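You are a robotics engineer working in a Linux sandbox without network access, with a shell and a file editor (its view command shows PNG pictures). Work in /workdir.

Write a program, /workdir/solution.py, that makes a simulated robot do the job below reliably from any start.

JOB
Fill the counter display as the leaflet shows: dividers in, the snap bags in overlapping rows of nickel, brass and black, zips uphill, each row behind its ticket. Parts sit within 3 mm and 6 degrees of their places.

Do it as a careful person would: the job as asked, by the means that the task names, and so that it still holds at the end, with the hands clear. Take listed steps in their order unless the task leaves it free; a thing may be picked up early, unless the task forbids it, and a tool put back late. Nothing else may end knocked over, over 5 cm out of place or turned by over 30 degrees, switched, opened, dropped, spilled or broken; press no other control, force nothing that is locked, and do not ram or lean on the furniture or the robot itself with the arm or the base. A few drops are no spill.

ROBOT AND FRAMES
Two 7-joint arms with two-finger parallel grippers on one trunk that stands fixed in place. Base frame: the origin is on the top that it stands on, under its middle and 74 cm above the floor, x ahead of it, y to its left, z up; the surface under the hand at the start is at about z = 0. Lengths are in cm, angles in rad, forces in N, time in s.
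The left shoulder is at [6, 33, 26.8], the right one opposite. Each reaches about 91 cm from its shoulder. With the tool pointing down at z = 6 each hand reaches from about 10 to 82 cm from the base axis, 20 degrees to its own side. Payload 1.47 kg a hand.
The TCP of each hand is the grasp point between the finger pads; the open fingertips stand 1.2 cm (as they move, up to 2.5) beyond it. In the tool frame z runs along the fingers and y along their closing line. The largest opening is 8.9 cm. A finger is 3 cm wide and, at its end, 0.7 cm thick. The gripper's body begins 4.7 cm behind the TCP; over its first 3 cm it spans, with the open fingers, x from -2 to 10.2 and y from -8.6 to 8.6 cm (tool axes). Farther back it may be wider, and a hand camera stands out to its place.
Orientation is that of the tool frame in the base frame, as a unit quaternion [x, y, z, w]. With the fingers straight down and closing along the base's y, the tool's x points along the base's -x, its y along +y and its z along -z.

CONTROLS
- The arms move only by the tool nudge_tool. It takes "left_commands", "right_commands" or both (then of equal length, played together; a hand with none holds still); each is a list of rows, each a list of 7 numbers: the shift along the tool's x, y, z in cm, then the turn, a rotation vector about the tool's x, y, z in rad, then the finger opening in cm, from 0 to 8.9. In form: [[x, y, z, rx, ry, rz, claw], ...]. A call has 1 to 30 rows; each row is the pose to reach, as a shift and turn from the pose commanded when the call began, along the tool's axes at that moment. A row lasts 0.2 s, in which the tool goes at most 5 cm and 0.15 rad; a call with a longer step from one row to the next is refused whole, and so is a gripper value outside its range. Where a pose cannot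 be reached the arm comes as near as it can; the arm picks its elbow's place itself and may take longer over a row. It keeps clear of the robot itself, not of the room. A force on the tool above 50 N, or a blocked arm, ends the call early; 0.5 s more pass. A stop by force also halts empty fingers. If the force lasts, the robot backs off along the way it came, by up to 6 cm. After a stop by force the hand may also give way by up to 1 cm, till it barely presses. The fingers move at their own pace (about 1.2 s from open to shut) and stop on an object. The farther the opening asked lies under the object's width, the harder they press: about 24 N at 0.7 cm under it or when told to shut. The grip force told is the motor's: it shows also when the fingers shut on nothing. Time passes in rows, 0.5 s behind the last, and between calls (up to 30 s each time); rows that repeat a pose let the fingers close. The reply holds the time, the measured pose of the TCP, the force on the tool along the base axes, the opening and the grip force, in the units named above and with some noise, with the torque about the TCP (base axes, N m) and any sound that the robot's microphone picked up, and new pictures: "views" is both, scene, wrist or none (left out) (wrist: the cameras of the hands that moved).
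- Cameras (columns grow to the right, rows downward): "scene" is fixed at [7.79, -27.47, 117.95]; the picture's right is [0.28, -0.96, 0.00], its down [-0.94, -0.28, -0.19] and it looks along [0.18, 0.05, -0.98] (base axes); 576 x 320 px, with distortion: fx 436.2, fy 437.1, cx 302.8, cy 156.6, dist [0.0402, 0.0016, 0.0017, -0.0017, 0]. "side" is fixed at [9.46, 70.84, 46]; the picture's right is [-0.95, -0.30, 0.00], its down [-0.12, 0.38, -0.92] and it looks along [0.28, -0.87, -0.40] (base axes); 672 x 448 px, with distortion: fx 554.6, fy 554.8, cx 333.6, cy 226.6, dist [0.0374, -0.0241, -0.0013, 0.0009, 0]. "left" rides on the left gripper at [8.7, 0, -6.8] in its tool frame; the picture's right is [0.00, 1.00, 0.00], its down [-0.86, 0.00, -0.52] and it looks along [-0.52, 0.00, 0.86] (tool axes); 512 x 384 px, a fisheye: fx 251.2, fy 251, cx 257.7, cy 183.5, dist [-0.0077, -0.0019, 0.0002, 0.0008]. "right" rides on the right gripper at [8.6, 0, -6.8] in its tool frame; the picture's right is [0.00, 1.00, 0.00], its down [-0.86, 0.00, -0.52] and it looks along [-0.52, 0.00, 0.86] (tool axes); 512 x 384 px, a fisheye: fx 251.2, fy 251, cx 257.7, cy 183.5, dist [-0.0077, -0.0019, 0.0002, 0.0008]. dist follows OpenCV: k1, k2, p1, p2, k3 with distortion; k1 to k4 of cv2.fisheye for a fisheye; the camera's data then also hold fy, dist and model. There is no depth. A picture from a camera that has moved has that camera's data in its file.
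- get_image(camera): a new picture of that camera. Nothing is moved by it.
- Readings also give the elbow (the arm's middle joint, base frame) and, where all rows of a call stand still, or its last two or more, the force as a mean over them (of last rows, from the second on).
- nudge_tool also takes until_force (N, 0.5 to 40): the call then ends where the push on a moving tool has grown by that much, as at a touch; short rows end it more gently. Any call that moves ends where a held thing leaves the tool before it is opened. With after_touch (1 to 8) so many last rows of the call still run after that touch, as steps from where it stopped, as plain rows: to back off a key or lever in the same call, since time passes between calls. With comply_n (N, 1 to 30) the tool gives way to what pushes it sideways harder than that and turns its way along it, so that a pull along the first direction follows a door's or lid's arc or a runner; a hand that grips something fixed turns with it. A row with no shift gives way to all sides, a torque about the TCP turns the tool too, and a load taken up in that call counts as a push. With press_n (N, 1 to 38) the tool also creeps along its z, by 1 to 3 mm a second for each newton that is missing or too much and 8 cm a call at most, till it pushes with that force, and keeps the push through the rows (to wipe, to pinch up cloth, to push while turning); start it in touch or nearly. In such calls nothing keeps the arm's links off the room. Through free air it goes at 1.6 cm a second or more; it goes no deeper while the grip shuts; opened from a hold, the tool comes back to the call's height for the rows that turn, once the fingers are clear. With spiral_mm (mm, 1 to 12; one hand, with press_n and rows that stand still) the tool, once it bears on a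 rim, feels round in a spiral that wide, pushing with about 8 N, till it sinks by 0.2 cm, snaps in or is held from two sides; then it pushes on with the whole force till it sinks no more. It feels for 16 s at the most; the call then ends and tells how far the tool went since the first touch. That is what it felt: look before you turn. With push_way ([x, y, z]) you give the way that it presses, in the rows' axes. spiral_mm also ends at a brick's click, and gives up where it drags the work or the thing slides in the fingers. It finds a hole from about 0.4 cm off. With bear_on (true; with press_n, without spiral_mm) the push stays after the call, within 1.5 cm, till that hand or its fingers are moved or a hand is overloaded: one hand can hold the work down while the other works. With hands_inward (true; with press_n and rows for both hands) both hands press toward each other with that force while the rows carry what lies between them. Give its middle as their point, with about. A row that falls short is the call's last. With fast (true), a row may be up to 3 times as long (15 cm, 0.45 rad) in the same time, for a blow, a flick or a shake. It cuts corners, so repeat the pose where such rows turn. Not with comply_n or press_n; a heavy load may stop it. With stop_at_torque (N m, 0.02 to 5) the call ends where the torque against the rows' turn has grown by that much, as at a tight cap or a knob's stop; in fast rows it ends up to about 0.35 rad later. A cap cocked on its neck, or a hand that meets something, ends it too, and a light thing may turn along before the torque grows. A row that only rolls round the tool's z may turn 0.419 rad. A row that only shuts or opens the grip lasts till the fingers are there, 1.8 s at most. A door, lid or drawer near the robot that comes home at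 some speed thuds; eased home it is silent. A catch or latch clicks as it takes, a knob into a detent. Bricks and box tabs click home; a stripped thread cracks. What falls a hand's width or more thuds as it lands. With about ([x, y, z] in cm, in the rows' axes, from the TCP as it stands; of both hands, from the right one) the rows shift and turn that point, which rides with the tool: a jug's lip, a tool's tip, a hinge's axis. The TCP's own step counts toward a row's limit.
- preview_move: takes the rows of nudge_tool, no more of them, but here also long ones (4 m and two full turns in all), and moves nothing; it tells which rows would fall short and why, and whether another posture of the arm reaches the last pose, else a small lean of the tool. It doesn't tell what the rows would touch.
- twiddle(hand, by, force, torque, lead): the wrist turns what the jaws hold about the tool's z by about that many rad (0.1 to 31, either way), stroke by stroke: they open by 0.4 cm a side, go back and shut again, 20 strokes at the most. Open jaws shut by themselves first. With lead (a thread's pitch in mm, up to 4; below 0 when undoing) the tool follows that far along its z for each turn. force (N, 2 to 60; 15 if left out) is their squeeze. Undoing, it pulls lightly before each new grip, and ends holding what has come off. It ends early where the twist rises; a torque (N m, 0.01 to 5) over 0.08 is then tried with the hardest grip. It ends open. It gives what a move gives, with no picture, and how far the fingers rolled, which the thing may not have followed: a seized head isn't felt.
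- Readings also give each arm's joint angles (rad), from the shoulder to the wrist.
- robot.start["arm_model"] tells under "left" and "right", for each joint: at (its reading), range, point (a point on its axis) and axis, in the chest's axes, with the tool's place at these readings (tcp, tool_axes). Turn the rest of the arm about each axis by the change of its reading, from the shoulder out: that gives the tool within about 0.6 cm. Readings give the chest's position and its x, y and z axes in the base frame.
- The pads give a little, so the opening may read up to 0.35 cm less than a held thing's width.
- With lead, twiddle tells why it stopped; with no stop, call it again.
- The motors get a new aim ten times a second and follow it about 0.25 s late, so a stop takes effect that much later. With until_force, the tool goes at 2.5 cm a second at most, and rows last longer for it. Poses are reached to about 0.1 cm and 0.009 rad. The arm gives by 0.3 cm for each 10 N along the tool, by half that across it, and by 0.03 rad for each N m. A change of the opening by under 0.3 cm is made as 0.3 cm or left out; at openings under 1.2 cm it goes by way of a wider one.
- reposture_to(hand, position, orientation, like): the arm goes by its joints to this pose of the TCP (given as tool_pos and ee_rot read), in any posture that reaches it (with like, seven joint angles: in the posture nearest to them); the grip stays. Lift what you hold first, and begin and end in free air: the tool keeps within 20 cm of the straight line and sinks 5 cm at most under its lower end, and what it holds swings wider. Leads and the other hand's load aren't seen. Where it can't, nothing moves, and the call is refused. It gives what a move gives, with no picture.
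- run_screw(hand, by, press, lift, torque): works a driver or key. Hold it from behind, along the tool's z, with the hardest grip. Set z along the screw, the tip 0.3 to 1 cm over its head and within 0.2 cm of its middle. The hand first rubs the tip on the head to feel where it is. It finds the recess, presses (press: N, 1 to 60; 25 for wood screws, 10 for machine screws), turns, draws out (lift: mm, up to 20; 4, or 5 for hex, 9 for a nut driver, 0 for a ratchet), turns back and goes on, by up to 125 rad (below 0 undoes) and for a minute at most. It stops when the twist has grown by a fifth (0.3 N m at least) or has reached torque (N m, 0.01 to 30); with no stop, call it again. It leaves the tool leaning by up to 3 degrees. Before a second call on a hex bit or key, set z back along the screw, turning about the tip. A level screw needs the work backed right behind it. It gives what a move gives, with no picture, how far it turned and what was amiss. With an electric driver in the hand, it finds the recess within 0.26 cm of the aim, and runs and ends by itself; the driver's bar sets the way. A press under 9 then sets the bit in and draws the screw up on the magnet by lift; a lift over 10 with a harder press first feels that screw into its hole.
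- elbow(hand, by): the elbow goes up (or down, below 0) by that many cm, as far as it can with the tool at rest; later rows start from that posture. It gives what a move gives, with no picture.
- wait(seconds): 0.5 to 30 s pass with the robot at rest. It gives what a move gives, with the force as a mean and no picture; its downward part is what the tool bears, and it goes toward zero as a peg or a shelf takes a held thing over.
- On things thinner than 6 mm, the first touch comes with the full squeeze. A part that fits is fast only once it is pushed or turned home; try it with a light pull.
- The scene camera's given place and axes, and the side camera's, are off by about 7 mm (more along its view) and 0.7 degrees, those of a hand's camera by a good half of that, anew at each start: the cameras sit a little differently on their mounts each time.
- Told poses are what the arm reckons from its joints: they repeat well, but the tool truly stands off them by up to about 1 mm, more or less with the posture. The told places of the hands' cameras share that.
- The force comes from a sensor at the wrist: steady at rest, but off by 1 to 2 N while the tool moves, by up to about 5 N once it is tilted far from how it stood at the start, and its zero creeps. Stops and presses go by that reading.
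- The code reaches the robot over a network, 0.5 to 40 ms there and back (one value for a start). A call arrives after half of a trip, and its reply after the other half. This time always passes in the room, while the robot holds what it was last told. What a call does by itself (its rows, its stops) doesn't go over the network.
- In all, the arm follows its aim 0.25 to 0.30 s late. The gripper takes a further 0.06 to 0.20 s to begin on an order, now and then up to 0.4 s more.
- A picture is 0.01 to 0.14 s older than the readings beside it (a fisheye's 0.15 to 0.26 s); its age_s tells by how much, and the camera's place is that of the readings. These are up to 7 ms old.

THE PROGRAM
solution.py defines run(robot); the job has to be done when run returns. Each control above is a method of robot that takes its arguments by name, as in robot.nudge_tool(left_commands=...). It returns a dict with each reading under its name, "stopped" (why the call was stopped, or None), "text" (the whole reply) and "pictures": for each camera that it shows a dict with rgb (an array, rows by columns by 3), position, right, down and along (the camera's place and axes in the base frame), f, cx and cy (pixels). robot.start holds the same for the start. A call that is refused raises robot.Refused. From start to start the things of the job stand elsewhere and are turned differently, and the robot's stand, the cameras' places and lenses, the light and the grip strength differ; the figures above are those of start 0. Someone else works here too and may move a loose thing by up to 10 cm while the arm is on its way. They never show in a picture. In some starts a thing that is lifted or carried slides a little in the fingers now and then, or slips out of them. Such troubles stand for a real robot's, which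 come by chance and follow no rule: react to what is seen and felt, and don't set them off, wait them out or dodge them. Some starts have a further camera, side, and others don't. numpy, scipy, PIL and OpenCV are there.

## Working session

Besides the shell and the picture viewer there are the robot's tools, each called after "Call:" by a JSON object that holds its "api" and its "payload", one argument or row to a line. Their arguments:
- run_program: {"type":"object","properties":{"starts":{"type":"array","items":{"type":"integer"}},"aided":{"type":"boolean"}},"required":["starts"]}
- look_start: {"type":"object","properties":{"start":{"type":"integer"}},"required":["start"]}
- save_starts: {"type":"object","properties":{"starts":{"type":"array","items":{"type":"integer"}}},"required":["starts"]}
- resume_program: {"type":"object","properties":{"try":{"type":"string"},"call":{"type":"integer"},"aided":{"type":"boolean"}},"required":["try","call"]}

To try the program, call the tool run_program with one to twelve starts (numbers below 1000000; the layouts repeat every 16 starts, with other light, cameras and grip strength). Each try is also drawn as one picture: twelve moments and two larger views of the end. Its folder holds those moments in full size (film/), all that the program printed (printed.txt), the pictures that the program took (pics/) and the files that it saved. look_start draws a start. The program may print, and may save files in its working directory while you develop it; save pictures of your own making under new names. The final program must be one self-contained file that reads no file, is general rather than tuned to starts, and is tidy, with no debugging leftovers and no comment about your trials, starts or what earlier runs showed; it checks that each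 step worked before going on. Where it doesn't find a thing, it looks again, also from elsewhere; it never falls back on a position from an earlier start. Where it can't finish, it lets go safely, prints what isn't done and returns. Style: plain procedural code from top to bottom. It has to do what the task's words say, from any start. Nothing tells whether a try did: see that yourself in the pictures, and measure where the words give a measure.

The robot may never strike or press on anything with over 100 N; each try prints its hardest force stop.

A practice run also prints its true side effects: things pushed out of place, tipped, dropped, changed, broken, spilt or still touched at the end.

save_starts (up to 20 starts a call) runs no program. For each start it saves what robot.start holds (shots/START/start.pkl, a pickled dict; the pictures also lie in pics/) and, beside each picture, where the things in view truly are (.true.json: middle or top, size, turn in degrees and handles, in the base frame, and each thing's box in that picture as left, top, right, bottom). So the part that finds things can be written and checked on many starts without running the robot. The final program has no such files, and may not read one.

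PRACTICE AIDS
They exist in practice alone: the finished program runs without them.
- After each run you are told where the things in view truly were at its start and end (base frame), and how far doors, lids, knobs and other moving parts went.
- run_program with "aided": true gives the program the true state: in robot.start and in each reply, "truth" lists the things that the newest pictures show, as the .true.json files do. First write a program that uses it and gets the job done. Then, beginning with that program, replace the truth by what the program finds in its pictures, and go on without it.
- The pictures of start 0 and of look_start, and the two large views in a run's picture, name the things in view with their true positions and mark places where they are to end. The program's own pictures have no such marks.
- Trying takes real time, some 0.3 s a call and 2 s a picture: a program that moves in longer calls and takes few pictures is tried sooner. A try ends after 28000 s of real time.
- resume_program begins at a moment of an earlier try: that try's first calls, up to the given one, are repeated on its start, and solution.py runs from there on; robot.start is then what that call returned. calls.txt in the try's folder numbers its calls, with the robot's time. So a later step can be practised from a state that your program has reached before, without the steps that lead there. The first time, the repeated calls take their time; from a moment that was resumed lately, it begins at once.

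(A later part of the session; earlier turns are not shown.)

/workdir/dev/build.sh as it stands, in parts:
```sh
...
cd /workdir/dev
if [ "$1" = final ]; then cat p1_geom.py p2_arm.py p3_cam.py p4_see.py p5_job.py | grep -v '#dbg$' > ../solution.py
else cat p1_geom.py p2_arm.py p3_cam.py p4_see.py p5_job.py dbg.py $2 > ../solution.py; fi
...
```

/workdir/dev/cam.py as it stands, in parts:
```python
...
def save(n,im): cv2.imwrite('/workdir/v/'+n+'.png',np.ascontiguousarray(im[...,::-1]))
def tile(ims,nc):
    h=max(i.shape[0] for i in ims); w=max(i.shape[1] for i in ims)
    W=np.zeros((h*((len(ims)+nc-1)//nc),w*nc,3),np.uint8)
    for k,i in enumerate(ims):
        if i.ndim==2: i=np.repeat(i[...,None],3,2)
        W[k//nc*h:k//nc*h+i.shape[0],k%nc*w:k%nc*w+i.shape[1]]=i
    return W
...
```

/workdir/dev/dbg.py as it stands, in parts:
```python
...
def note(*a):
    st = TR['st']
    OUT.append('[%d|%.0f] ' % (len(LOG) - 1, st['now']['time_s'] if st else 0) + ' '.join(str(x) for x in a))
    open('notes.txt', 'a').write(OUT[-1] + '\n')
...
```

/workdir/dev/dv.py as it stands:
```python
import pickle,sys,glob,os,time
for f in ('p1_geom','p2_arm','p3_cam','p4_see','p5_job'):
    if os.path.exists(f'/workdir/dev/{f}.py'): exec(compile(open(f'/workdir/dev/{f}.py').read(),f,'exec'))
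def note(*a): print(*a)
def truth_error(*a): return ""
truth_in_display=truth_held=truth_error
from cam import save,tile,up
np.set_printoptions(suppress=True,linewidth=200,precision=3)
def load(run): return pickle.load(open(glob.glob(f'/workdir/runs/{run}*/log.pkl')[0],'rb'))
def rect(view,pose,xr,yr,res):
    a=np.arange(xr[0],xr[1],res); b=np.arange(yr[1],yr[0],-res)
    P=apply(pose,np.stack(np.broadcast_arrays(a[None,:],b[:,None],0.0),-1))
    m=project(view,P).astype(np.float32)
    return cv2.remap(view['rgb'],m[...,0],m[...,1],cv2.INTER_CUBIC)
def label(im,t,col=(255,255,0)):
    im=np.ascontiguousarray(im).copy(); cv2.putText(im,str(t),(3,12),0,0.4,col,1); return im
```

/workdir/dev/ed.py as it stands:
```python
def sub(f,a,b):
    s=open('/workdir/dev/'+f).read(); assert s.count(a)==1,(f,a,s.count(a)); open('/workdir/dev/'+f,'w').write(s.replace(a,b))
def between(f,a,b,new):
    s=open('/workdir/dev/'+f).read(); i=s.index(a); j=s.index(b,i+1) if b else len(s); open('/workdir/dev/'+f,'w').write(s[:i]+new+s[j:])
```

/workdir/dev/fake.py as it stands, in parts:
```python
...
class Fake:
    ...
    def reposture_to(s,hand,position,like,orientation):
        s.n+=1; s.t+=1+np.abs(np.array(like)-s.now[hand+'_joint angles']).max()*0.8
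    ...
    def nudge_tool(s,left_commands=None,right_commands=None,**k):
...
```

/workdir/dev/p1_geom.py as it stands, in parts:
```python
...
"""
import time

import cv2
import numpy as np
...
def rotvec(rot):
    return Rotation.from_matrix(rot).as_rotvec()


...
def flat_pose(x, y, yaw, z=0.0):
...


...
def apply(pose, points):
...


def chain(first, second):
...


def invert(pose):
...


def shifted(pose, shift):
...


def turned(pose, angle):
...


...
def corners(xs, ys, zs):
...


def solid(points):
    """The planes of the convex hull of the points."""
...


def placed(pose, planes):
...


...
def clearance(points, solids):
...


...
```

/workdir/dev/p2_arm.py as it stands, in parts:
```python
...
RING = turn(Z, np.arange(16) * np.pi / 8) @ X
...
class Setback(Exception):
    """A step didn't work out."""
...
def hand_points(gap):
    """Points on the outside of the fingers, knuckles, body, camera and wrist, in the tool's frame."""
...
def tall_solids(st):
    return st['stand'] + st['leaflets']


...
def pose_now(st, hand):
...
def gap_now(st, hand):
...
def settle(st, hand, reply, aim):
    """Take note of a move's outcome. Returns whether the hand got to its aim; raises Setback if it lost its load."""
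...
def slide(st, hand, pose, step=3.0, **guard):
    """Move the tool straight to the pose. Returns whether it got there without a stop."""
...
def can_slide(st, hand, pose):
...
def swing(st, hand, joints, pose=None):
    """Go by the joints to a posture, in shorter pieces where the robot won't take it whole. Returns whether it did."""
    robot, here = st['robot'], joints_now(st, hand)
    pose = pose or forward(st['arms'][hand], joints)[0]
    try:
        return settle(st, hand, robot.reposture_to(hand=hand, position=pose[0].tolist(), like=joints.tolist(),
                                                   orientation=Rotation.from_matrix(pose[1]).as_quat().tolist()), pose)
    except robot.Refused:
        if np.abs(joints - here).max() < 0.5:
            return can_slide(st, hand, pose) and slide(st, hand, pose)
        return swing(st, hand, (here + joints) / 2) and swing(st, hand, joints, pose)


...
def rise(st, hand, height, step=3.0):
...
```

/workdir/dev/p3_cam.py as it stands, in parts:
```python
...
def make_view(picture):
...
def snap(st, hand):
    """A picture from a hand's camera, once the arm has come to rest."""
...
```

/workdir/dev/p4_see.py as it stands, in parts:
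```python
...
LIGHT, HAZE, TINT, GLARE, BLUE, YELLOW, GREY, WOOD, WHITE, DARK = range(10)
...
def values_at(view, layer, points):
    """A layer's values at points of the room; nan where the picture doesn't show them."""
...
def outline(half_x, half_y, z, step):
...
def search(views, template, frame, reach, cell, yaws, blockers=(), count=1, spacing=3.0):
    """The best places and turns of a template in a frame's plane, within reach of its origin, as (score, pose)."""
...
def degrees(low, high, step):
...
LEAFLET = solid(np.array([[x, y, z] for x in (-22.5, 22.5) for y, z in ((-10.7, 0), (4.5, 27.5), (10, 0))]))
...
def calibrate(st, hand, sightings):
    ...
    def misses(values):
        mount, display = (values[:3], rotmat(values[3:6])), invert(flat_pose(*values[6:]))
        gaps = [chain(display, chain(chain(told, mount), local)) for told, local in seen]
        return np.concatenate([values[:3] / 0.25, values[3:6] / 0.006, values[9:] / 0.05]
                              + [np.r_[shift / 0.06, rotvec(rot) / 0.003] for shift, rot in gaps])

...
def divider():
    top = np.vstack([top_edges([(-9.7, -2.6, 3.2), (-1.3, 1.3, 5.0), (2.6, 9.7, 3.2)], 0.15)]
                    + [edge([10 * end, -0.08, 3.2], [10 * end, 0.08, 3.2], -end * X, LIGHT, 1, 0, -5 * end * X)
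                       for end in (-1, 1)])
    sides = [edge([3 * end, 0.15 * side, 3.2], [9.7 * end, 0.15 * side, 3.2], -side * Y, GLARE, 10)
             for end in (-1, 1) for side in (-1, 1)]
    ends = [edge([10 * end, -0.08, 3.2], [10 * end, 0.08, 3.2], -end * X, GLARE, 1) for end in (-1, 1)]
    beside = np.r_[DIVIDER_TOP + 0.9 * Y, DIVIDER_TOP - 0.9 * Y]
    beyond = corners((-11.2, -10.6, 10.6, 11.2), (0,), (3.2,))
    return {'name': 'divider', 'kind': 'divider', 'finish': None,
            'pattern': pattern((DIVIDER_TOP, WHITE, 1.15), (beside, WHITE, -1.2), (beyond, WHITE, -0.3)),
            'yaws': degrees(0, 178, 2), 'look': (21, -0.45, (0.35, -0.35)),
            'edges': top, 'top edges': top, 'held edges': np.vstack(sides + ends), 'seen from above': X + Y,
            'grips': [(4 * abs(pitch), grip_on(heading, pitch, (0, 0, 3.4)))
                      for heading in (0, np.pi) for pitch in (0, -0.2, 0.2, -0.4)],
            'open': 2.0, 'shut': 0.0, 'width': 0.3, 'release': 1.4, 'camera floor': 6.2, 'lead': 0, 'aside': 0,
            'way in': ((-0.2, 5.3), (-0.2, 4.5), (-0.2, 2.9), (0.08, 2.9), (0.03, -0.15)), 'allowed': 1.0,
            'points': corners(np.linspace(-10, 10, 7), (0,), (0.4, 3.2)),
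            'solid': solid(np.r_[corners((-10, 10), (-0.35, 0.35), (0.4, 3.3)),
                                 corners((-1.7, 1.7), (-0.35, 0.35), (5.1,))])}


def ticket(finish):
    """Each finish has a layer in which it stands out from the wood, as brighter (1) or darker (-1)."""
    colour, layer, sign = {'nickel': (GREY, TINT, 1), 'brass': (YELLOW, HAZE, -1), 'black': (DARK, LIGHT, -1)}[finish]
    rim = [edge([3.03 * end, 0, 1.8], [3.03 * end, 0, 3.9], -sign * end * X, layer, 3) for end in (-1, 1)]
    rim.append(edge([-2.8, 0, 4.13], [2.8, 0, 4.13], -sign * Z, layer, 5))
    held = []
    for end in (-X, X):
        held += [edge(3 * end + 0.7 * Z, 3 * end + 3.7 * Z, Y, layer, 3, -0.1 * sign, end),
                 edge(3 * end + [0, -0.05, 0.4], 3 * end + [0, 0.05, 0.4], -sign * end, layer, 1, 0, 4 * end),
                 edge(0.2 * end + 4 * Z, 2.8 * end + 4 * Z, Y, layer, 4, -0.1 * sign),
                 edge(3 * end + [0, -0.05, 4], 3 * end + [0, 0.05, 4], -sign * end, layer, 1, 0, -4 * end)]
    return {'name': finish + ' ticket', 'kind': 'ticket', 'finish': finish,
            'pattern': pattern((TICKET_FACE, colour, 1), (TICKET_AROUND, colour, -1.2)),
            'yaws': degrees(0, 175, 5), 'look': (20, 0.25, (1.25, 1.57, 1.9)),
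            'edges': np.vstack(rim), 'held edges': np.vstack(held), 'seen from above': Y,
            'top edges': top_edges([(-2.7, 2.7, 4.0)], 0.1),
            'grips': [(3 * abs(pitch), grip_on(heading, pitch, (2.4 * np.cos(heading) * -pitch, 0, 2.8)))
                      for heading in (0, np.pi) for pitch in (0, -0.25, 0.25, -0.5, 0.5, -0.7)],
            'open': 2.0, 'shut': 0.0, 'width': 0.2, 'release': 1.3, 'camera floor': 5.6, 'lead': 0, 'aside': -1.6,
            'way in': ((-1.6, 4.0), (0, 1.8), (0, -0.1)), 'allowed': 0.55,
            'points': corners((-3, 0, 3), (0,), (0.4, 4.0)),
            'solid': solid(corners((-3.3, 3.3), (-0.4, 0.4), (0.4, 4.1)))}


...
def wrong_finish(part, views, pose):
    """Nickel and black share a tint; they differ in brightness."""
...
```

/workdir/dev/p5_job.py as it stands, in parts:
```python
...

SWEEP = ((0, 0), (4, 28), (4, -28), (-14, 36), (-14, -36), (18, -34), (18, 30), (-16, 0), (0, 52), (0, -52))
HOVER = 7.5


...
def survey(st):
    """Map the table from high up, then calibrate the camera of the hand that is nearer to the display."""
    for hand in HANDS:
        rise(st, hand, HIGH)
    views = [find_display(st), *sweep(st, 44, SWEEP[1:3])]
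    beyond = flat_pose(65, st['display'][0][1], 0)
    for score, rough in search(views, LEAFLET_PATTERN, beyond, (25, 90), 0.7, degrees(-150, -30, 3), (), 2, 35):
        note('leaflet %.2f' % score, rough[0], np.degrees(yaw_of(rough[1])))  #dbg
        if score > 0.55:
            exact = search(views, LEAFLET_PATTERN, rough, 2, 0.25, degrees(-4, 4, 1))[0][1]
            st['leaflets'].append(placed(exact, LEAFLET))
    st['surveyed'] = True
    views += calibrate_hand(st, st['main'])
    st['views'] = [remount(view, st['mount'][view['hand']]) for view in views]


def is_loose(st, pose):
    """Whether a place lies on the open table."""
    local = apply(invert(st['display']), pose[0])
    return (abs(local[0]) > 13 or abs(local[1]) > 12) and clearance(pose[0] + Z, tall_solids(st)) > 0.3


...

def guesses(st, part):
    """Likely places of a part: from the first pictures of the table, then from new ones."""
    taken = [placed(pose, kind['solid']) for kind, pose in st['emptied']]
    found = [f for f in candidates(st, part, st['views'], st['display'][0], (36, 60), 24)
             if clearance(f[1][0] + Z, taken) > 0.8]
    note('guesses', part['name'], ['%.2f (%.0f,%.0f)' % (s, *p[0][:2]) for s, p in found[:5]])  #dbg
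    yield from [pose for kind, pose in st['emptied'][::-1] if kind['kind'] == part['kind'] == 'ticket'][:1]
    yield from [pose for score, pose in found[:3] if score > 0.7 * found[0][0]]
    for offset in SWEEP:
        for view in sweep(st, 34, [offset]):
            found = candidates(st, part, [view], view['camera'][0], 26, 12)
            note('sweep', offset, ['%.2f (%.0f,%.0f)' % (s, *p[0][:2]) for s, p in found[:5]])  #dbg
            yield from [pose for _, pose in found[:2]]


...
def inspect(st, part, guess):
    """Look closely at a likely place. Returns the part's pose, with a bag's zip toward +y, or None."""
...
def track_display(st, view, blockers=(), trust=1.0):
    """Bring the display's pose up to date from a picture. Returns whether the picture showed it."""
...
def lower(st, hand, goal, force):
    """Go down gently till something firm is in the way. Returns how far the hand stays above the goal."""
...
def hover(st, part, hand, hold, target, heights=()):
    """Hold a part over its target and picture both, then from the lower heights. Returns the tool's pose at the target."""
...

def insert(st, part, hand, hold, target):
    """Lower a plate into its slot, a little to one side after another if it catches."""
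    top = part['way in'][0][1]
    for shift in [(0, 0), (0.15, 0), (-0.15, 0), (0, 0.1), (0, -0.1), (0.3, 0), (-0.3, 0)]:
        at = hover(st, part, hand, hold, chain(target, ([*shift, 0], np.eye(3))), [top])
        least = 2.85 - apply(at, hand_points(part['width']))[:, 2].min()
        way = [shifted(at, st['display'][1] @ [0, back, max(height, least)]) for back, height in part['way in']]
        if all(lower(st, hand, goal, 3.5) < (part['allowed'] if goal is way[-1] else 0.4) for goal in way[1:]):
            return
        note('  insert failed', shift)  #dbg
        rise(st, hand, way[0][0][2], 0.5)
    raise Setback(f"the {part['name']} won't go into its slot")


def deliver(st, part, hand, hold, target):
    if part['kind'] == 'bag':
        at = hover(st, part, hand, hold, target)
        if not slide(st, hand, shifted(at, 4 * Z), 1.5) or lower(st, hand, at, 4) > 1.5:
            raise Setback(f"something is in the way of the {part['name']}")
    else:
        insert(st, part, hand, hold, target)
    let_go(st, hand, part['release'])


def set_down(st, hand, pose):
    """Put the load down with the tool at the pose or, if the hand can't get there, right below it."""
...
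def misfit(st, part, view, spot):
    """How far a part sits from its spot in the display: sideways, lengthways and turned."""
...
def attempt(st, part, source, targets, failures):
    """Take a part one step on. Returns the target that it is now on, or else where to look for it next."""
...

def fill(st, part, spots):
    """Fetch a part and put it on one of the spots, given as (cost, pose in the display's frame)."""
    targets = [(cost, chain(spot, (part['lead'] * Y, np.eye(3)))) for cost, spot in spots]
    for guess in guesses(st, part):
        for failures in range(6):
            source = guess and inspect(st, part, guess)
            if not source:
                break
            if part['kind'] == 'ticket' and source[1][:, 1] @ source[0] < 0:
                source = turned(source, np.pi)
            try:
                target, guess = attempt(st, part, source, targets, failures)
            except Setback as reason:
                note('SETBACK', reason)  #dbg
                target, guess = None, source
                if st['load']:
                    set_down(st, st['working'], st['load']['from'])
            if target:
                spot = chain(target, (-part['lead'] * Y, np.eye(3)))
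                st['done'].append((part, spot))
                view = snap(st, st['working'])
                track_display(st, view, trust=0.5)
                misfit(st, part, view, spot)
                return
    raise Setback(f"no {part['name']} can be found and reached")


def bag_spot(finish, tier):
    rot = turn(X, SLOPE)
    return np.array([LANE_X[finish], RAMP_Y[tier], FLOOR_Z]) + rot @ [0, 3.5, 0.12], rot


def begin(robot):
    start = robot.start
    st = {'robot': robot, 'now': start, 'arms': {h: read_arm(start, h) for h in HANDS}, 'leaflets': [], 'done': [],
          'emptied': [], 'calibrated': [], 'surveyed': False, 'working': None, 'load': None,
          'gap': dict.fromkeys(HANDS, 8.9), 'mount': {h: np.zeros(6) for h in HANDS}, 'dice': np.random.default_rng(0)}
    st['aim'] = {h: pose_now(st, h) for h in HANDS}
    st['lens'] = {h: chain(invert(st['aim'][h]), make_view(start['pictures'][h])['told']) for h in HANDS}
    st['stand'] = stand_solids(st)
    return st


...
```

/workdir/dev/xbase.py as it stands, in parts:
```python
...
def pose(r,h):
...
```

```bash
cd /workdir/dev; cat > a54.py <<'E'
exec(open('dv.py').read())
R=pickle.load(open(glob.glob('/workdir/runs/017*/rec.pkl')[0],'rb'))
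for r in R:
    print(r['ok'],'first-aim',r['first'][0]-r['aim'][0],'tool-aim',r['tool'][0]-r['aim'][0],'cam in tool',chain(invert(r['tool']),r['cam'])[0],'cam in aim',chain(invert(r['aim']),r['cam'])[0],'truth in tool',r['truth'] and apply(invert(r['tool']),r['truth']))
for key in ('tool','aim','first'):
    A=np.vstack([np.c_[r[key][1],np.eye(3)] for r in R]); b=np.concatenate([r['cam'][0]-r[key][0] for r in R])
    x=np.linalg.lstsq(A,b,rcond=1e-3)[0]; print(key,'cam',x,(A@x-b).reshape(-1,3).std(0))
    Q=[r for r in R if r['truth']]
    A=np.vstack([np.c_[r[key][1],np.eye(3)] for r in Q]); b=np.concatenate([r['truth']-r[key][0] for r in Q])
    x=np.linalg.lstsq(A,b,rcond=1e-3)[0]; print(key,'truth',x,(A@x-b).reshape(-1,3).std(0))
E
python3 a54.py
```

```text
True first-aim [-0.04  -0.048 -0.105] tool-aim [-0.01  -0.038 -0.075] cam in tool [ 8.639  0.099 -6.744] cam in aim [ 8.62   0.112 -6.645] truth in tool [-0.352 -0.03   4.031]
True first-aim [-0.04  -0.048 -0.105] tool-aim [-0.02  -0.038 -0.075] cam in tool [ 8.639  0.099 -6.744] cam in aim [ 8.619  0.102 -6.645] truth in tool [-0.352 -0.02   4.031]
True first-aim [-0.075 -0.013 -0.074] tool-aim [-0.045 -0.023 -0.064] cam in tool [ 8.581  0.103 -6.752] cam in aim [ 8.549  0.068 -6.726] truth in tool [-0.374  0.041  3.998]
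True first-aim [-0.075 -0.013 -0.074] tool-aim [-0.045 -0.023 -0.064] cam in tool [ 8.581  0.103 -6.752] cam in aim [ 8.549  0.068 -6.726] truth in tool [-0.374  0.041  3.998]
True first-aim [-0.016 -0.015 -0.088] tool-aim [-0.036 -0.025 -0.088] cam in tool [ 8.531  0.061 -6.764] cam in aim [ 8.54   0.004 -6.682] truth in tool [-0.4    0.082  4.03 ]
True first-aim [-0.016 -0.015 -0.088] tool-aim [-0.036 -0.025 -0.088] cam in tool [ 8.531  0.061 -6.764] cam in aim [ 8.54   0.004 -6.682] truth in tool [-0.4    0.082  4.03 ]
True first-aim [ 0.029 -0.079 -0.094] tool-aim [-0.001 -0.089 -0.094] cam in tool [ 8.542 -0.015 -6.749] cam in aim [ 8.489 -0.064 -6.706] truth in tool [-0.365  0.086  4.018]
True first-aim [ 0.029 -0.079 -0.094] tool-aim [-0.001 -0.099 -0.094] cam in tool [ 8.544 -0.006 -6.749] cam in aim [ 8.489 -0.064 -6.706] truth in tool [-0.364  0.096  4.018]
True first-aim [-0.014 -0.086 -0.098] tool-aim [-0.024 -0.056 -0.128] cam in tool [ 8.533 -0.07  -6.743] cam in aim [ 8.569 -0.12  -6.622] truth in tool [-0.502  0.03   4.02 ]
True first-aim [-0.014 -0.086 -0.098] tool-aim [-0.024 -0.046 -0.118] cam in tool [ 8.537 -0.08  -6.733] cam in aim [ 8.569 -0.12  -6.622] truth in tool [-0.498  0.021  4.03 ]
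True first-aim [-0.037 -0.062 -0.077] tool-aim [ 0.003 -0.072 -0.047] cam in tool [ 8.58  -0.106 -6.717] cam in aim [ 8.637 -0.142 -6.663] truth in tool [-0.41   0.039  4.06 ]
True first-aim [-0.037 -0.062 -0.077] tool-aim [-0.007 -0.072 -0.047] cam in tool [ 8.573 -0.114 -6.717] cam in aim [ 8.637 -0.142 -6.663] truth in tool [-0.417  0.031  4.06 ]
True first-aim [-0.097 -0.127 -0.062] tool-aim [-0.097 -0.117 -0.062] cam in tool [ 8.641 -0.136 -6.73 ] cam in aim [ 8.795 -0.089 -6.658] truth in tool [-0.525  0.013  3.981]
True first-aim [-0.097 -0.127 -0.062] tool-aim [-0.097 -0.117 -0.062] cam in tool [ 8.641 -0.136 -6.73 ] cam in aim [ 8.795 -0.089 -6.658] truth in tool [-0.433 -0.028  3.98 ]
True first-aim [-0.053 -0.106 -0.066] tool-aim [-0.053 -0.126 -0.086] cam in tool [ 8.547 -0.089 -6.725] cam in aim [ 8.661 -0.191 -6.634] truth in tool [-0.377  0.018  4.15 ]
True first-aim [-0.053 -0.106 -0.066] tool-aim [-0.053 -0.126 -0.086] cam in tool [ 8.547 -0.089 -6.725] cam in aim [ 8.661 -0.191 -6.634] truth in tool [-0.377  0.018  4.15 ]
True first-aim [-0.034 -0.077 -0.066] tool-aim [-0.064 -0.057 -0.076] cam in tool [ 8.562 -0.011 -6.709] cam in aim [ 8.577 -0.106 -6.684] truth in tool [-0.329  0.067  4.208]
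True first-aim [-0.034 -0.077 -0.066] tool-aim [-0.064 -0.057 -0.076] cam in tool [ 8.562 -0.011 -6.709] cam in aim [ 8.577 -0.106 -6.684] truth in tool [-0.329  0.067  4.208]
True first-aim [-0.038 -0.125 -0.122] tool-aim [-0.078 -0.115 -0.132] cam in tool [ 8.574  0.119 -6.778] cam in aim [ 8.507  0.009 -6.668] truth in tool [-0.305  0.014  4.119]
True first-aim [-0.038 -0.125 -0.122] tool-aim [-0.078 -0.115 -0.132] cam in tool [ 8.574  0.119 -6.778] cam in aim [ 8.507  0.009 -6.668] truth in tool [-0.305  0.014  4.119]
True first-aim [-0.094 -0.049 -0.055] tool-aim [-0.074 -0.049 -0.045] cam in tool [ 8.651  0.125 -6.717] cam in aim [ 8.616  0.088 -6.645] truth in tool [-0.327  0.041  4.231]
True first-aim [-0.094 -0.049 -0.055] tool-aim [-0.084 -0.049 -0.055] cam in tool [ 8.652  0.135 -6.727] cam in aim [ 8.616  0.088 -6.645] truth in tool [-0.326  0.051  4.221]
True first-aim [-0.075 -0.054 -0.071] tool-aim [-0.085 -0.064 -0.081] cam in tool [ 8.72   0.128 -6.736] cam in aim [ 8.63   0.092 -6.639] truth in tool [-0.363  0.007  4.171]
True first-aim [-0.075 -0.054 -0.071] tool-aim [-0.085 -0.074 -0.081] cam in tool [ 8.728  0.122 -6.736] cam in aim [ 8.63   0.092 -6.639] truth in tool [-0.355  0.001  4.171]
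True first-aim [-0.108 -0.075 -0.06 ] tool-aim [-0.108 -0.065 -0.07 ] cam in tool [ 8.781  0.081 -6.739] cam in aim [ 8.662  0.123 -6.66 ] truth in tool [-0.366 -0.031  4.201]
True first-aim [-0.108 -0.075 -0.06 ] tool-aim [-0.108 -0.075 -0.07 ] cam in tool [ 8.777  0.068 -6.729] cam in aim [ 8.653  0.118 -6.65 ] truth in tool [-0.361 -0.04   4.201]
True first-aim [-0.108 -0.085 -0.079] tool-aim [-0.098 -0.075 -0.079] cam in tool [ 8.632  0.15  -6.739] cam in aim [ 8.548  0.06  -6.661] truth in tool [-0.338  0.036  4.23 ]
True first-aim [-0.108 -0.085 -0.079] tool-aim [-0.098 -0.075 -0.079] cam in tool [ 8.632  0.15  -6.739] cam in aim [ 8.548  0.06  -6.661] truth in tool [-0.338  0.036  4.23 ]
tool cam [ 8.662 -0.003 -5.14   0.136 -0.025  1.598] [0.015 0.012 0.018]
tool truth [-0.387  0.006  6.157  0.018  0.048  2.054] [0.039 0.027 0.089]
aim cam [ 8.661 -0.007 -3.332  0.091 -0.095  3.332] [0.035 0.033 0.028]
aim truth [-0.393 -0.002  2.092 -0.052 -0.011 -2.092] [0.053 0.041 0.089]
first cam [ 8.669 -0.009 -0.034  0.144 -0.032  6.704] [0.025 0.024 0.022]
first truth [-0.378  0.003 10.868  0.033  0.043  6.763] [0.042 0.034 0.095]
```

```bash
cd /workdir/dev; cat > a55.py <<'E'
exec(open('dv.py').read())
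R=pickle.load(open(glob.glob('/workdir/runs/017*/rec.pkl')[0],'rb'))
np.set_printoptions(precision=4)
M=R[0]['tool'][1].T@R[0]['cam'][1]
for r in R[::2]:
    print(rotvec(r['cam'][1]@M.T@r['tool'][1].T), rotvec(r['tool'][1]@r['aim'][1].T), Rotation.from_matrix(r['tool'][1]).as_quat())
E
python3 a55.py; grep -n "def snap" -A10 ../dev_bak2/p3_cam.py
```

```text
[ 0. -0.  0.] [-0.0028  0.0001 -0.0023] [ 0.736  0.677 -0.001  0.001]
[-0.0022 -0.0012 -0.    ] [ 0.0039  0.0023 -0.0013] [ 0.5452  0.8383  0.001  -0.002 ]
[-0.0013 -0.0008  0.001 ] [ 0.0019 -0.0006  0.0002] [0.3201 0.9474 0.001  0.    ]
[-0.0002 -0.0027  0.0009] [ 0.0005  0.006  -0.0042] [ 0.078   0.9969  0.     -0.003 ]
[-0.0006 -0.0024 -0.0008] [ 0.0056  0.003  -0.0043] [-0.171   0.9853  0.003  -0.001 ]
[-0.     -0.0021 -0.0006] [ 0.0018  0.0008 -0.0031] [-0.41    0.9121  0.001   0.    ]
[ 0.0022 -0.0038  0.0008] [ 0.0017  0.0011 -0.002 ] [-0.5422  0.8403  0.001   0.    ]
[-0.0004 -0.0029  0.0004] [0.0019 0.0005 0.0011] [-0.2712  0.9625  0.001   0.    ]
[-0.002  -0.0045 -0.0006] [0.0005 0.006  0.0038] [ 0.074   0.9973  0.     -0.003 ]
[-0.0025 -0.0025 -0.0002] [0.0001 0.0045 0.0005] [ 0.458  0.889 -0.001 -0.002]
[-0.0013 -0.0013 -0.0002] [-0.0026  0.0058  0.0005] [ 0.735  0.678 -0.003 -0.001]
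[-0.002   0.0006 -0.0001] [-0.0009  0.0018  0.0018] [ 0.9023  0.4311 -0.001   0.    ]
[-0.0015 -0.0007 -0.0005] [ 0.0034  0.0029 -0.0007] [ 0.9703  0.2421 -0.001  -0.002 ]
[-0.0018  0.0007 -0.0001] [-0.0001 -0.0028 -0.0023] [0.736 0.677 0.001 0.001]
18:def snap(st, hand):
19-    """A picture from a hand's camera, once the arm has come to rest."""
20-    time.sleep(0.4)
21-    view = make_view(st['robot'].get_image(camera=hand)['pictures'][hand])
22-    view.update(hand=hand, gap=gap_now(st, hand), tool=st['aim'][hand],
23-                told=chain(st['aim'][hand], st['lens'][hand]))
24-    return remount(view, st['mount'][hand])
25-
26-
27-def project(view, points):
28-    q = (points - view['camera'][0]) @ view['camera'][1]
```

```bash
cd /workdir
python3 - <<'E'
import json,glob,numpy as np
for k in range(16):
    T={}
    for f in glob.glob(f'/workdir/shots/{k}/pics/*.true.json')+glob.glob(f'/workdir/shots/{k}/*.true.json'):
        d=json.load(open(f)); d=d if isinstance(d,list) else d.get('things',d)
        for t in d:
            c=t.get('centre') or t.get('top'); T[(t['name'],tuple(c))]=t
    D=[t for (n,c),t in T.items() if n=='counter display']
    d=np.array(D[0]['centre'][:2]) if D else np.zeros(2)
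    print(k,'display',d,D and D[0]['yaw'])
    rel=lambda t:tuple(int(round(v)) for v in np.array((t.get('centre') or t.get('top'))[:2])-d)
    bags=np.array([rel(t) for (n,c),t in T.items() if 'bag' in n and 'snap' in n])
    print('    bags',len(bags),bags.min(0),bags.max(0),'|',[(n[:14],rel(t)) for (n,c),t in T.items() if not any(s in n for s in ('snap bag','display','ticket','row div','snap cap')) or 'rest' in n or 'leaflet' in n])
E
```

```text
0 display [ 28.5 -19.9] -80.0
    bags 9 [-13 -36] [16 39] | [('counter displa', (30, 9))]
1 display [ 35.8 -19.7] 19.0
    bags 9 [-19 -37] [ 5 38] | [('counter displa', (30, 0))]
2 display [ 35.9 -18.2] -172.0
    bags 9 [-21 -40] [11 35] | [('counter displa', (28, 6))]
3 display [27.7 55.5] -99.0
    bags 9 [-23 -35] [14 38] | []
4 display [ 27.5 -19.5] 180.0
    bags 9 [-14 -38] [17 40] | [('counter displa', (34, 2))]
5 display [ 33.  -19.9] -89.0
    bags 9 [-22 -40] [ 5 39] | [('counter displa', (28, -7))]
6 display [ 32.9 -18. ] -89.0
    bags 9 [-21 -41] [16 38] | [('ticket rest', (0, -31))]
7 display [ 31.5 -18.4] -83.0
    bags 9 [-19 -32] [ 7 36] | [('counter displa', (26, -4))]
8 display [ 36.7 -20.9] -91.0
    bags 9 [-23 -36] [ 7 40] | [('divider rest', (8, -29))]
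9 display [ 33.8 -19.4] -88.0
    bags 9 [-22 -38] [16 38] | [('counter displa', (27, -9))]
10 display [ 26.9 -20.4] -96.0
    bags 9 [-13 -37] [22 40] | []
11 display [ 27.3 -20.2] -84.0
    bags 9 [-14 -38] [16 39] | []
12 display [ 39.  -17.7] 87.0
    bags 9 [-24 -41] [ 2 37] | [('divider rest', (4, -32))]
13 display [ 26.7 -21.3] -95.0
    bags 9 [-16 -36] [18 39] | []
14 display [ 29.9 -20.6] -86.0
    bags 9 [-18 -38] [15 40] | []
15 display [ 36.6 -20.2] 15.0
    bags 9 [-24 -37] [10 37] | [('counter displa', (29, 4))]
```

```bash
cd /workdir/dev; cat > a56.py <<'E'
exec(open('dv.py').read())
ims=[]
disp={0:(28.5,-19.9),1:(35.8,-19.7),2:(35.9,-18.2),3:(27.7,55.5),4:(27.5,-19.5),5:(33,-19.9),6:(32.9,-18),8:(36.7,-20.9),10:(26.9,-20.4),12:(39,-17.7),13:(26.7,-21.3),15:(36.6,-20.2)}
for k,d in disp.items():
    s=pickle.load(open(f'/workdir/shots/{k}/start.pkl','rb'))
    v=make_view(s['pictures']['scene'])
    im=rect(v,flat_pose(0,d[1],-np.pi/2),(-70,120),(-10,85),0.4)
    for y in (-55,55,62,-62):
        c=int((y+70)/0.4); im[:,c]=(255,0,0)
    for x in (0,20,40,60): im[int((85-x)/0.4),:20]=(0,255,0)
    ims.append(label(im,k))
save('a',tile(ims,3))
E
python3 a56.py
```

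```text
(no output)
```

View /workdir/v/a.png

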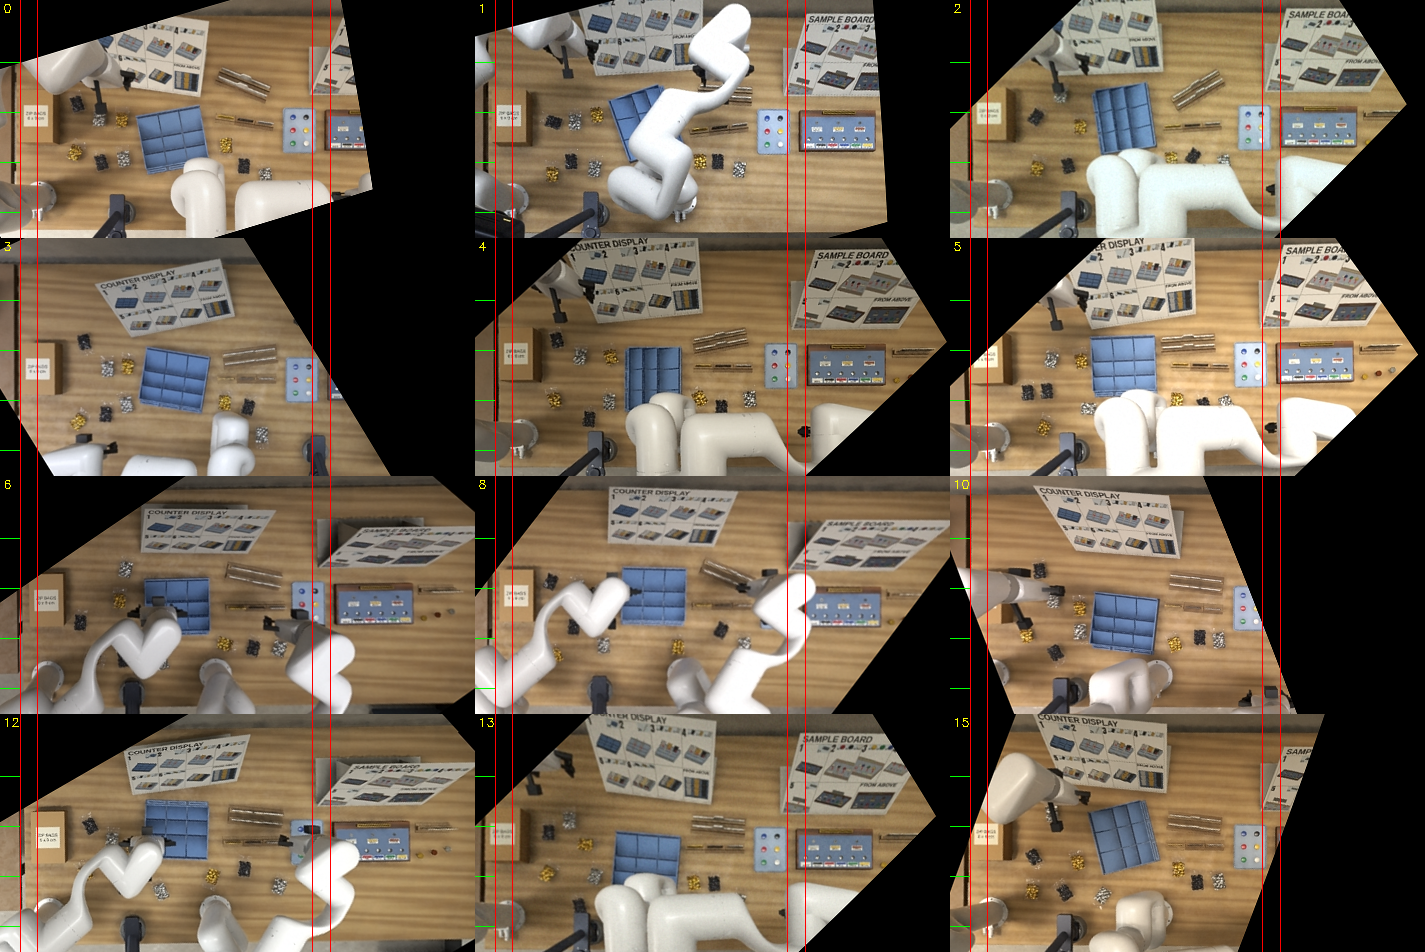

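```bash
cd /workdir; grep -h "  plate" runs/015_start*/notes.txt | python3 -c "
import sys,re,collections,numpy as np
good=[];bad=[]
for l in sys.stdin:
    m=re.search(r'plate (\S+) (\d+) \[(.*?)\] ?(err \[(.*?)\] (\S+))?',l)
    s,c=float(m[1]),int(m[2]); e=np.array(m[5].split(),float) if m[5] else np.array([99,99])
    (good if np.abs(e).max()<1.2 else bad).append((s,c,e,l[:14]))
print('good',collections.Counter((s,c) for s,c,e,l in good).most_common())
print('bad',sorted(collections.Counter((s,c) for s,c,e,l in bad if s>=0.6).items()))
for s,c,e,l in good[:70]: print(l,s,c,e)
"
```

```text
good [((1.0, 5), 22), ((0.82, 9), 11), ((1.0, 11), 6), ((0.73, 8), 6), ((0.91, 10), 4), ((0.0, 0), 2)]
bad [((0.6, 3), 3), ((0.62, 5), 1), ((0.64, 7), 24), ((0.67, 2), 1), ((0.7, 7), 1), ((0.71, 5), 1), ((0.73, 8), 17), ((0.8, 4), 4), ((0.82, 9), 1), ((0.91, 10), 1), ((1.0, 3), 2), ((1.0, 5), 15), ((1.0, 8), 1)]
[12|63]   plat 1.0 11 [0.06 0.19]
[13|67]   plat 1.0 5 [0.06 0.13]
[22|140]   pla 1.0 11 [-0.04  0.34]
[23|142]   pla 0.82 9 [0.09 0.26]
[24|145]   pla 0.0 0 [0.1 0.3]
[25|147]   pla 0.73 8 [0.07 0.31]
[26|150]   pla 1.0 5 [ 0.07 -0.04]
[36|228]   pla 0.82 9 [0.12 0.22]
[37|231]   pla 0.0 0 [0.13 0.3 ]
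[38|233]   pla 0.73 8 [0.13 0.28]
[39|236]   pla 1.0 5 [ 0.13 -0.07]
[49|298]   pla 1.0 11 [-0.08  0.17]
[50|302]   pla 1.0 5 [-0.08  0.17]
[60|384]   pla 0.82 9 [0.19 0.05]
[61|389]   pla 1.0 5 [0.19 0.13]
[72|471]   pla 0.73 8 [0.16 0.15]
[73|476]   pla 1.0 5 [0.16 0.15]
[83|564]   pla 0.91 10 [0.07 0.17]
[84|572]   pla 1.0 5 [0.07 0.15]
[94|653]   pla 0.91 10 [-0.04  0.09]
[95|657]   pla 1.0 5 [-0.04  0.03]
[96|667]   pla 0.82 9 [-0.1   0.14]
[97|671]   pla 1.0 5 [-0.1   0.08]
[142|983]   pl 0.82 9 [0.09 0.13]
[143|990]   pl 1.0 5 [0.09 0.12]
[144|1000]   p 1.0 11 [-0.06  0.12]
[145|1005]   p 1.0 5 [-0.06  0.14]
[155|1086]   p 0.82 9 [-0.05  0.11]
[156|1090]   p 1.0 5 [-0.05  0.12]
[14|156]   pla 1.0 11 [0.07 0.18]
[15|162]   pla 1.0 5 [0.07 0.08]
[87|545]   pla 1.0 11 [0.02 0.16]
[88|546]   pla 0.91 10 [0.1  0.19]
[89|552]   pla 1.0 5 [ 0.1 -0.1]
[98|633]   pla 0.82 9 [0.01 0.21]
[99|638]   pla 1.0 5 [0.02 0.37]
[108|695]   pl 0.73 8 [-0.05  0.07]
[109|700]   pl 1.0 5 [-0.05  0.14]
[119|782]   pl 0.91 10 [0.01 0.14]
[120|786]   pl 1.0 5 [0.01 0.16]
[130|869]   pl 0.82 9 [-0.03  0.07]
[131|873]   pl 1.0 5 [-0.03  0.07]
[141|956]   pl 0.73 8 [-0.01  0.17]
[142|961]   pl 1.0 5 [-0.01  0.17]
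[152|1044]   p 0.82 9 [0.03 0.04]
[153|1048]   p 1.0 5 [0.03 0.1 ]
[163|1131]   p 0.82 9 [0.03 0.07]
[164|1136]   p 1.0 5 [0.03 0.13]
[233|1571]   p 0.82 9 [-0.15  0.16]
[234|1574]   p 0.73 8 [-0.11  0.09]
[235|1579]   p 1.0 5 [-0.11  0.16]
```

```bash
cd /workdir; cp -r dev dev_bak3; cd dev; cat ed.py; cat > x1.py <<'E'
from ed import *
sub('p3_cam.py','''    time.sleep(0.4)
    view = make_view(st['robot'].get_image(camera=hand)['pictures'][hand])
    view.update(hand=hand, gap=gap_now(st, hand), tool=chain(view['told'], invert(st['lens'][hand])))
''','''    settle(st, hand, st['robot'].wait(seconds=0.5), st['aim'][hand])
    view, tool = make_view(st['robot'].get_image(camera=hand)['pictures'][hand]), pose_now(st, hand)
    view.update(hand=hand, gap=gap_now(st, hand), tool=tool, told=chain(tool, st['lens'][hand]))
''')
sub('p1_geom.py','import time\n\n','')
sub('p4_see.py','values[:3] / 0.25','values[:3] / 0.3')
sub('p2_arm.py',"return st['stand'] + st['leaflets']","return st['stand'] + st['tall']")
sub('p5_job.py',"st['leaflets'].append(placed(exact, LEAFLET))\n","""st['tall'].append(placed(exact, LEAFLET))
    st['tall'] += [solid(corners((20, 100), beyond[0][1] + side * np.array([ZONE + 3, 160]), (0, 28))) for side in (-1, 1)]
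""")
sub('p5_job.py',"'leaflets': []","'tall': []")
sub('p5_job.py',"degrees(-150, -30, 3), (), 2, 35)","degrees(-150, -30, 3))")
sub('p5_job.py',"beyond, (25, 90), 0.7","beyond, (20, 40), 0.7")
sub('p5_job.py','''    """Map the table from high up, then calibrate the camera of the hand that is nearer to the display."""''','''    """Map the table from high up, then calibrate the camera of the hand that is nearer to the display.

    Whatever lies beyond the mapped zone counts as tall."""''')
sub('p5_job.py',"HOVER = 7.5\n","ZONE = 52.0\nHOVER = 7.5\n")
sub('p5_job.py',", (-16, 0), (0, 52), (0, -52))",", (-16, 0))")
between('p5_job.py','def is_loose','def guesses','''def is_loose(st, pose, views):
    """Whether a place lies on the open table, near the display and with bare wood around it."""
    local = apply(invert(st['display']), pose[0])
    wood = np.concatenate([values_at(view, WOOD, apply(pose, outline(4.6, 4.6, 0.3, 1.0))) for view in views])
    return ((abs(local[0]) > 13 or abs(local[1]) > 12) and abs(pose[0][1] - st['display'][0][1]) < ZONE
            and clearance(pose[0] + Z, tall_solids(st)) > 0.3 and (wood > 0.5).sum() > 0.4 * np.isfinite(wood).sum())


def candidates(st, part, views, centre, reach, count):
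    """Places on the open table that look like the part, as (score, pose), the best first."""
    found = search(views, part['pattern'], flat_pose(*centre[:2], 0), reach, 0.2, part['yaws'], tall_solids(st), count)
    found = [(score - 0.3 * wrong_finish(part, views, pose), pose) for score, pose in found if is_loose(st, pose, views)]
    return sorted([f for f in found if f[0] > 0.42], key=lambda f: -f[0])


''')
sub('p5_job.py',"(36, 60), 24)","(36, ZONE), 24)")
between('p5_job.py','def insert','def deliver','''def feel_for_slot(st, hand):
    """Let the hand feel its way round on a rim until the ticket sinks into the slot."""
    still = [[0, 0, 0, 0, 0, 0, st['gap'][hand]]] * 2
    reply = st['robot'].nudge_tool(**{hand + '_commands': still}, press_n=6, spiral_mm=5,
                                   push_way=(-st['aim'][hand][1][2]).tolist())
    note('  spiral', pose_now({'now': reply}, hand)[0] - pose_now(st, hand)[0], reply['time_s'] - st['now']['time_s'])  #dbg
    settle(st, hand, reply, pose_now(st, hand))


def insert(st, part, hand, hold, target):
    """Lower a plate into its slot, a little to one side after another if it catches."""
    top = part['way in'][0][1]
    for shift in part['tries']:
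        at = hover(st, part, hand, hold, chain(target, ([*shift, 0], np.eye(3))), [top])
        least = 2.85 - apply(at, hand_points(part['width']))[:, 2].min()
        *way, seat = [shifted(at, st['display'][1] @ [0, back, max(height, least)]) for back, height in part['way in']]
        if all(lower(st, hand, goal, 3.5) < 0.4 for goal in way[1:]):
            if lower(st, hand, seat, 3.5) > part['allowed'] and part['kind'] == 'ticket':
                feel_for_slot(st, hand)
            if st['aim'][hand][0][2] - seat[0][2] < part['allowed']:
                return
        note('  insert failed', shift)  #dbg
        rise(st, hand, way[0][0][2], 0.5)
    raise Setback(f"the {part['name']} won't go into its slot")


''')
sub('p4_see.py',"'allowed': 1.0,\n","'allowed': 1.0,\n            'tries': ((0, 0), (0.15, 0), (-0.15, 0), (0, 0.1), (0, -0.1), (0.3, 0), (-0.3, 0)),\n")
sub('p4_see.py',"'allowed': 0.55,\n","'allowed': 0.55, 'tries': ((0, 0), (0.2, 0), (-0.2, 0)),\n")
between('p5_job.py','def fill','def bag_spot','''def fill(st, part, spots):
    """Fetch a part and put it on one of the spots, given as (cost, pose in the display's frame)."""
    targets = [(cost, chain(spot, (part['lead'] * Y, np.eye(3)))) for cost, spot in spots]
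    failures = 0
    for guess in guesses(st, part):
        while guess and failures < 7:
            source = inspect(st, part, guess)
            if not source:
                break
            if part['kind'] == 'ticket' and source[1][:, 1] @ source[0] < 0:
                source = turned(source, np.pi)
            try:
                target, guess = attempt(st, part, source, targets, failures)
            except Setback as reason:
                note('SETBACK', reason)  #dbg
                target, guess = None, source
                if 'slipped' in str(reason): after_slip(st, part)  #dbg
                if st['load']:
                    set_down(st, st['working'], st['load']['from'])
            if target:
                spot = chain(target, (-part['lead'] * Y, np.eye(3)))
                st['done'].append((part, spot))
                view = snap(st, st['working'])
                track_display(st, view, trust=0.5)
                misfit(st, part, view, spot)
                return
            failures += 1
        if failures == 7:
            break
    raise Setback(f"no {part['name']} can be found and reached")


''')
sub('p2_arm.py','''        return settle(st, hand, robot.reposture_to(hand=hand, position=pose[0].tolist(), like=joints.tolist(),
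                                                   orientation=Rotation.from_matrix(pose[1]).as_quat().tolist()), pose)
    except robot.Refused:
        if np.abs(joints - here).max() < 0.5:
            return can_slide(st, hand, pose) and slide(st, hand, pose)
        return swing(st, hand, (here + joints) / 2) and swing(st, hand, joints, pose)
''','''        reply = robot.reposture_to(hand=hand, position=pose[0].tolist(), like=joints.tolist(),
                                   orientation=Rotation.from_matrix(pose[1]).as_quat().tolist())
    except robot.Refused:
        if np.abs(joints - here).max() < 0.5:
            return can_slide(st, hand, pose) and slide(st, hand, pose)
        return swing(st, hand, (here + joints) / 2) and swing(st, hand, joints, pose)
    arrived = settle(st, hand, reply, pose)
    if reply['stopped']:
        place = st['aim'][hand][0]
        st['tall'].append(solid(np.r_[place + 6 * RING + 3 * Z, place * [1, 1, 0] + 6 * RING]))
        rise(st, hand, place[2] + 8)
    return arrived
''')
E
python3 x1.py; cat >> dbg.py <<'E'
def after_slip(st, part):
    hand = st['working']
    note('SLIP', part['name'], 'tool', pose_now(st, hand)[0], 'lifts', len(st['emptied']))
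    st['robot'].wait(seconds=1.0)
    for cam in ('scene', hand):
        r = st['robot'].get_image(camera=cam)
        note('   after', cam, [(t['name'], t['centre'], t['yaw'], t['tilt']) for t in r.get('truth', []) if part['name'].split()[-1] in t['name'] and (part['finish'] or '') in t['name']])
E
./build.sh dev; grep -n "time\." p*.py
```

```text
def sub(f,a,b):
    s=open('/workdir/dev/'+f).read(); assert s.count(a)==1,(f,a,s.count(a)); open('/workdir/dev/'+f,'w').write(s.replace(a,b))
def between(f,a,b,new):
    s=open('/workdir/dev/'+f).read(); i=s.index(a); j=s.index(b,i+1) if b else len(s); open('/workdir/dev/'+f,'w').write(s[:i]+new+s[j:])
1406 ../solution.py
```

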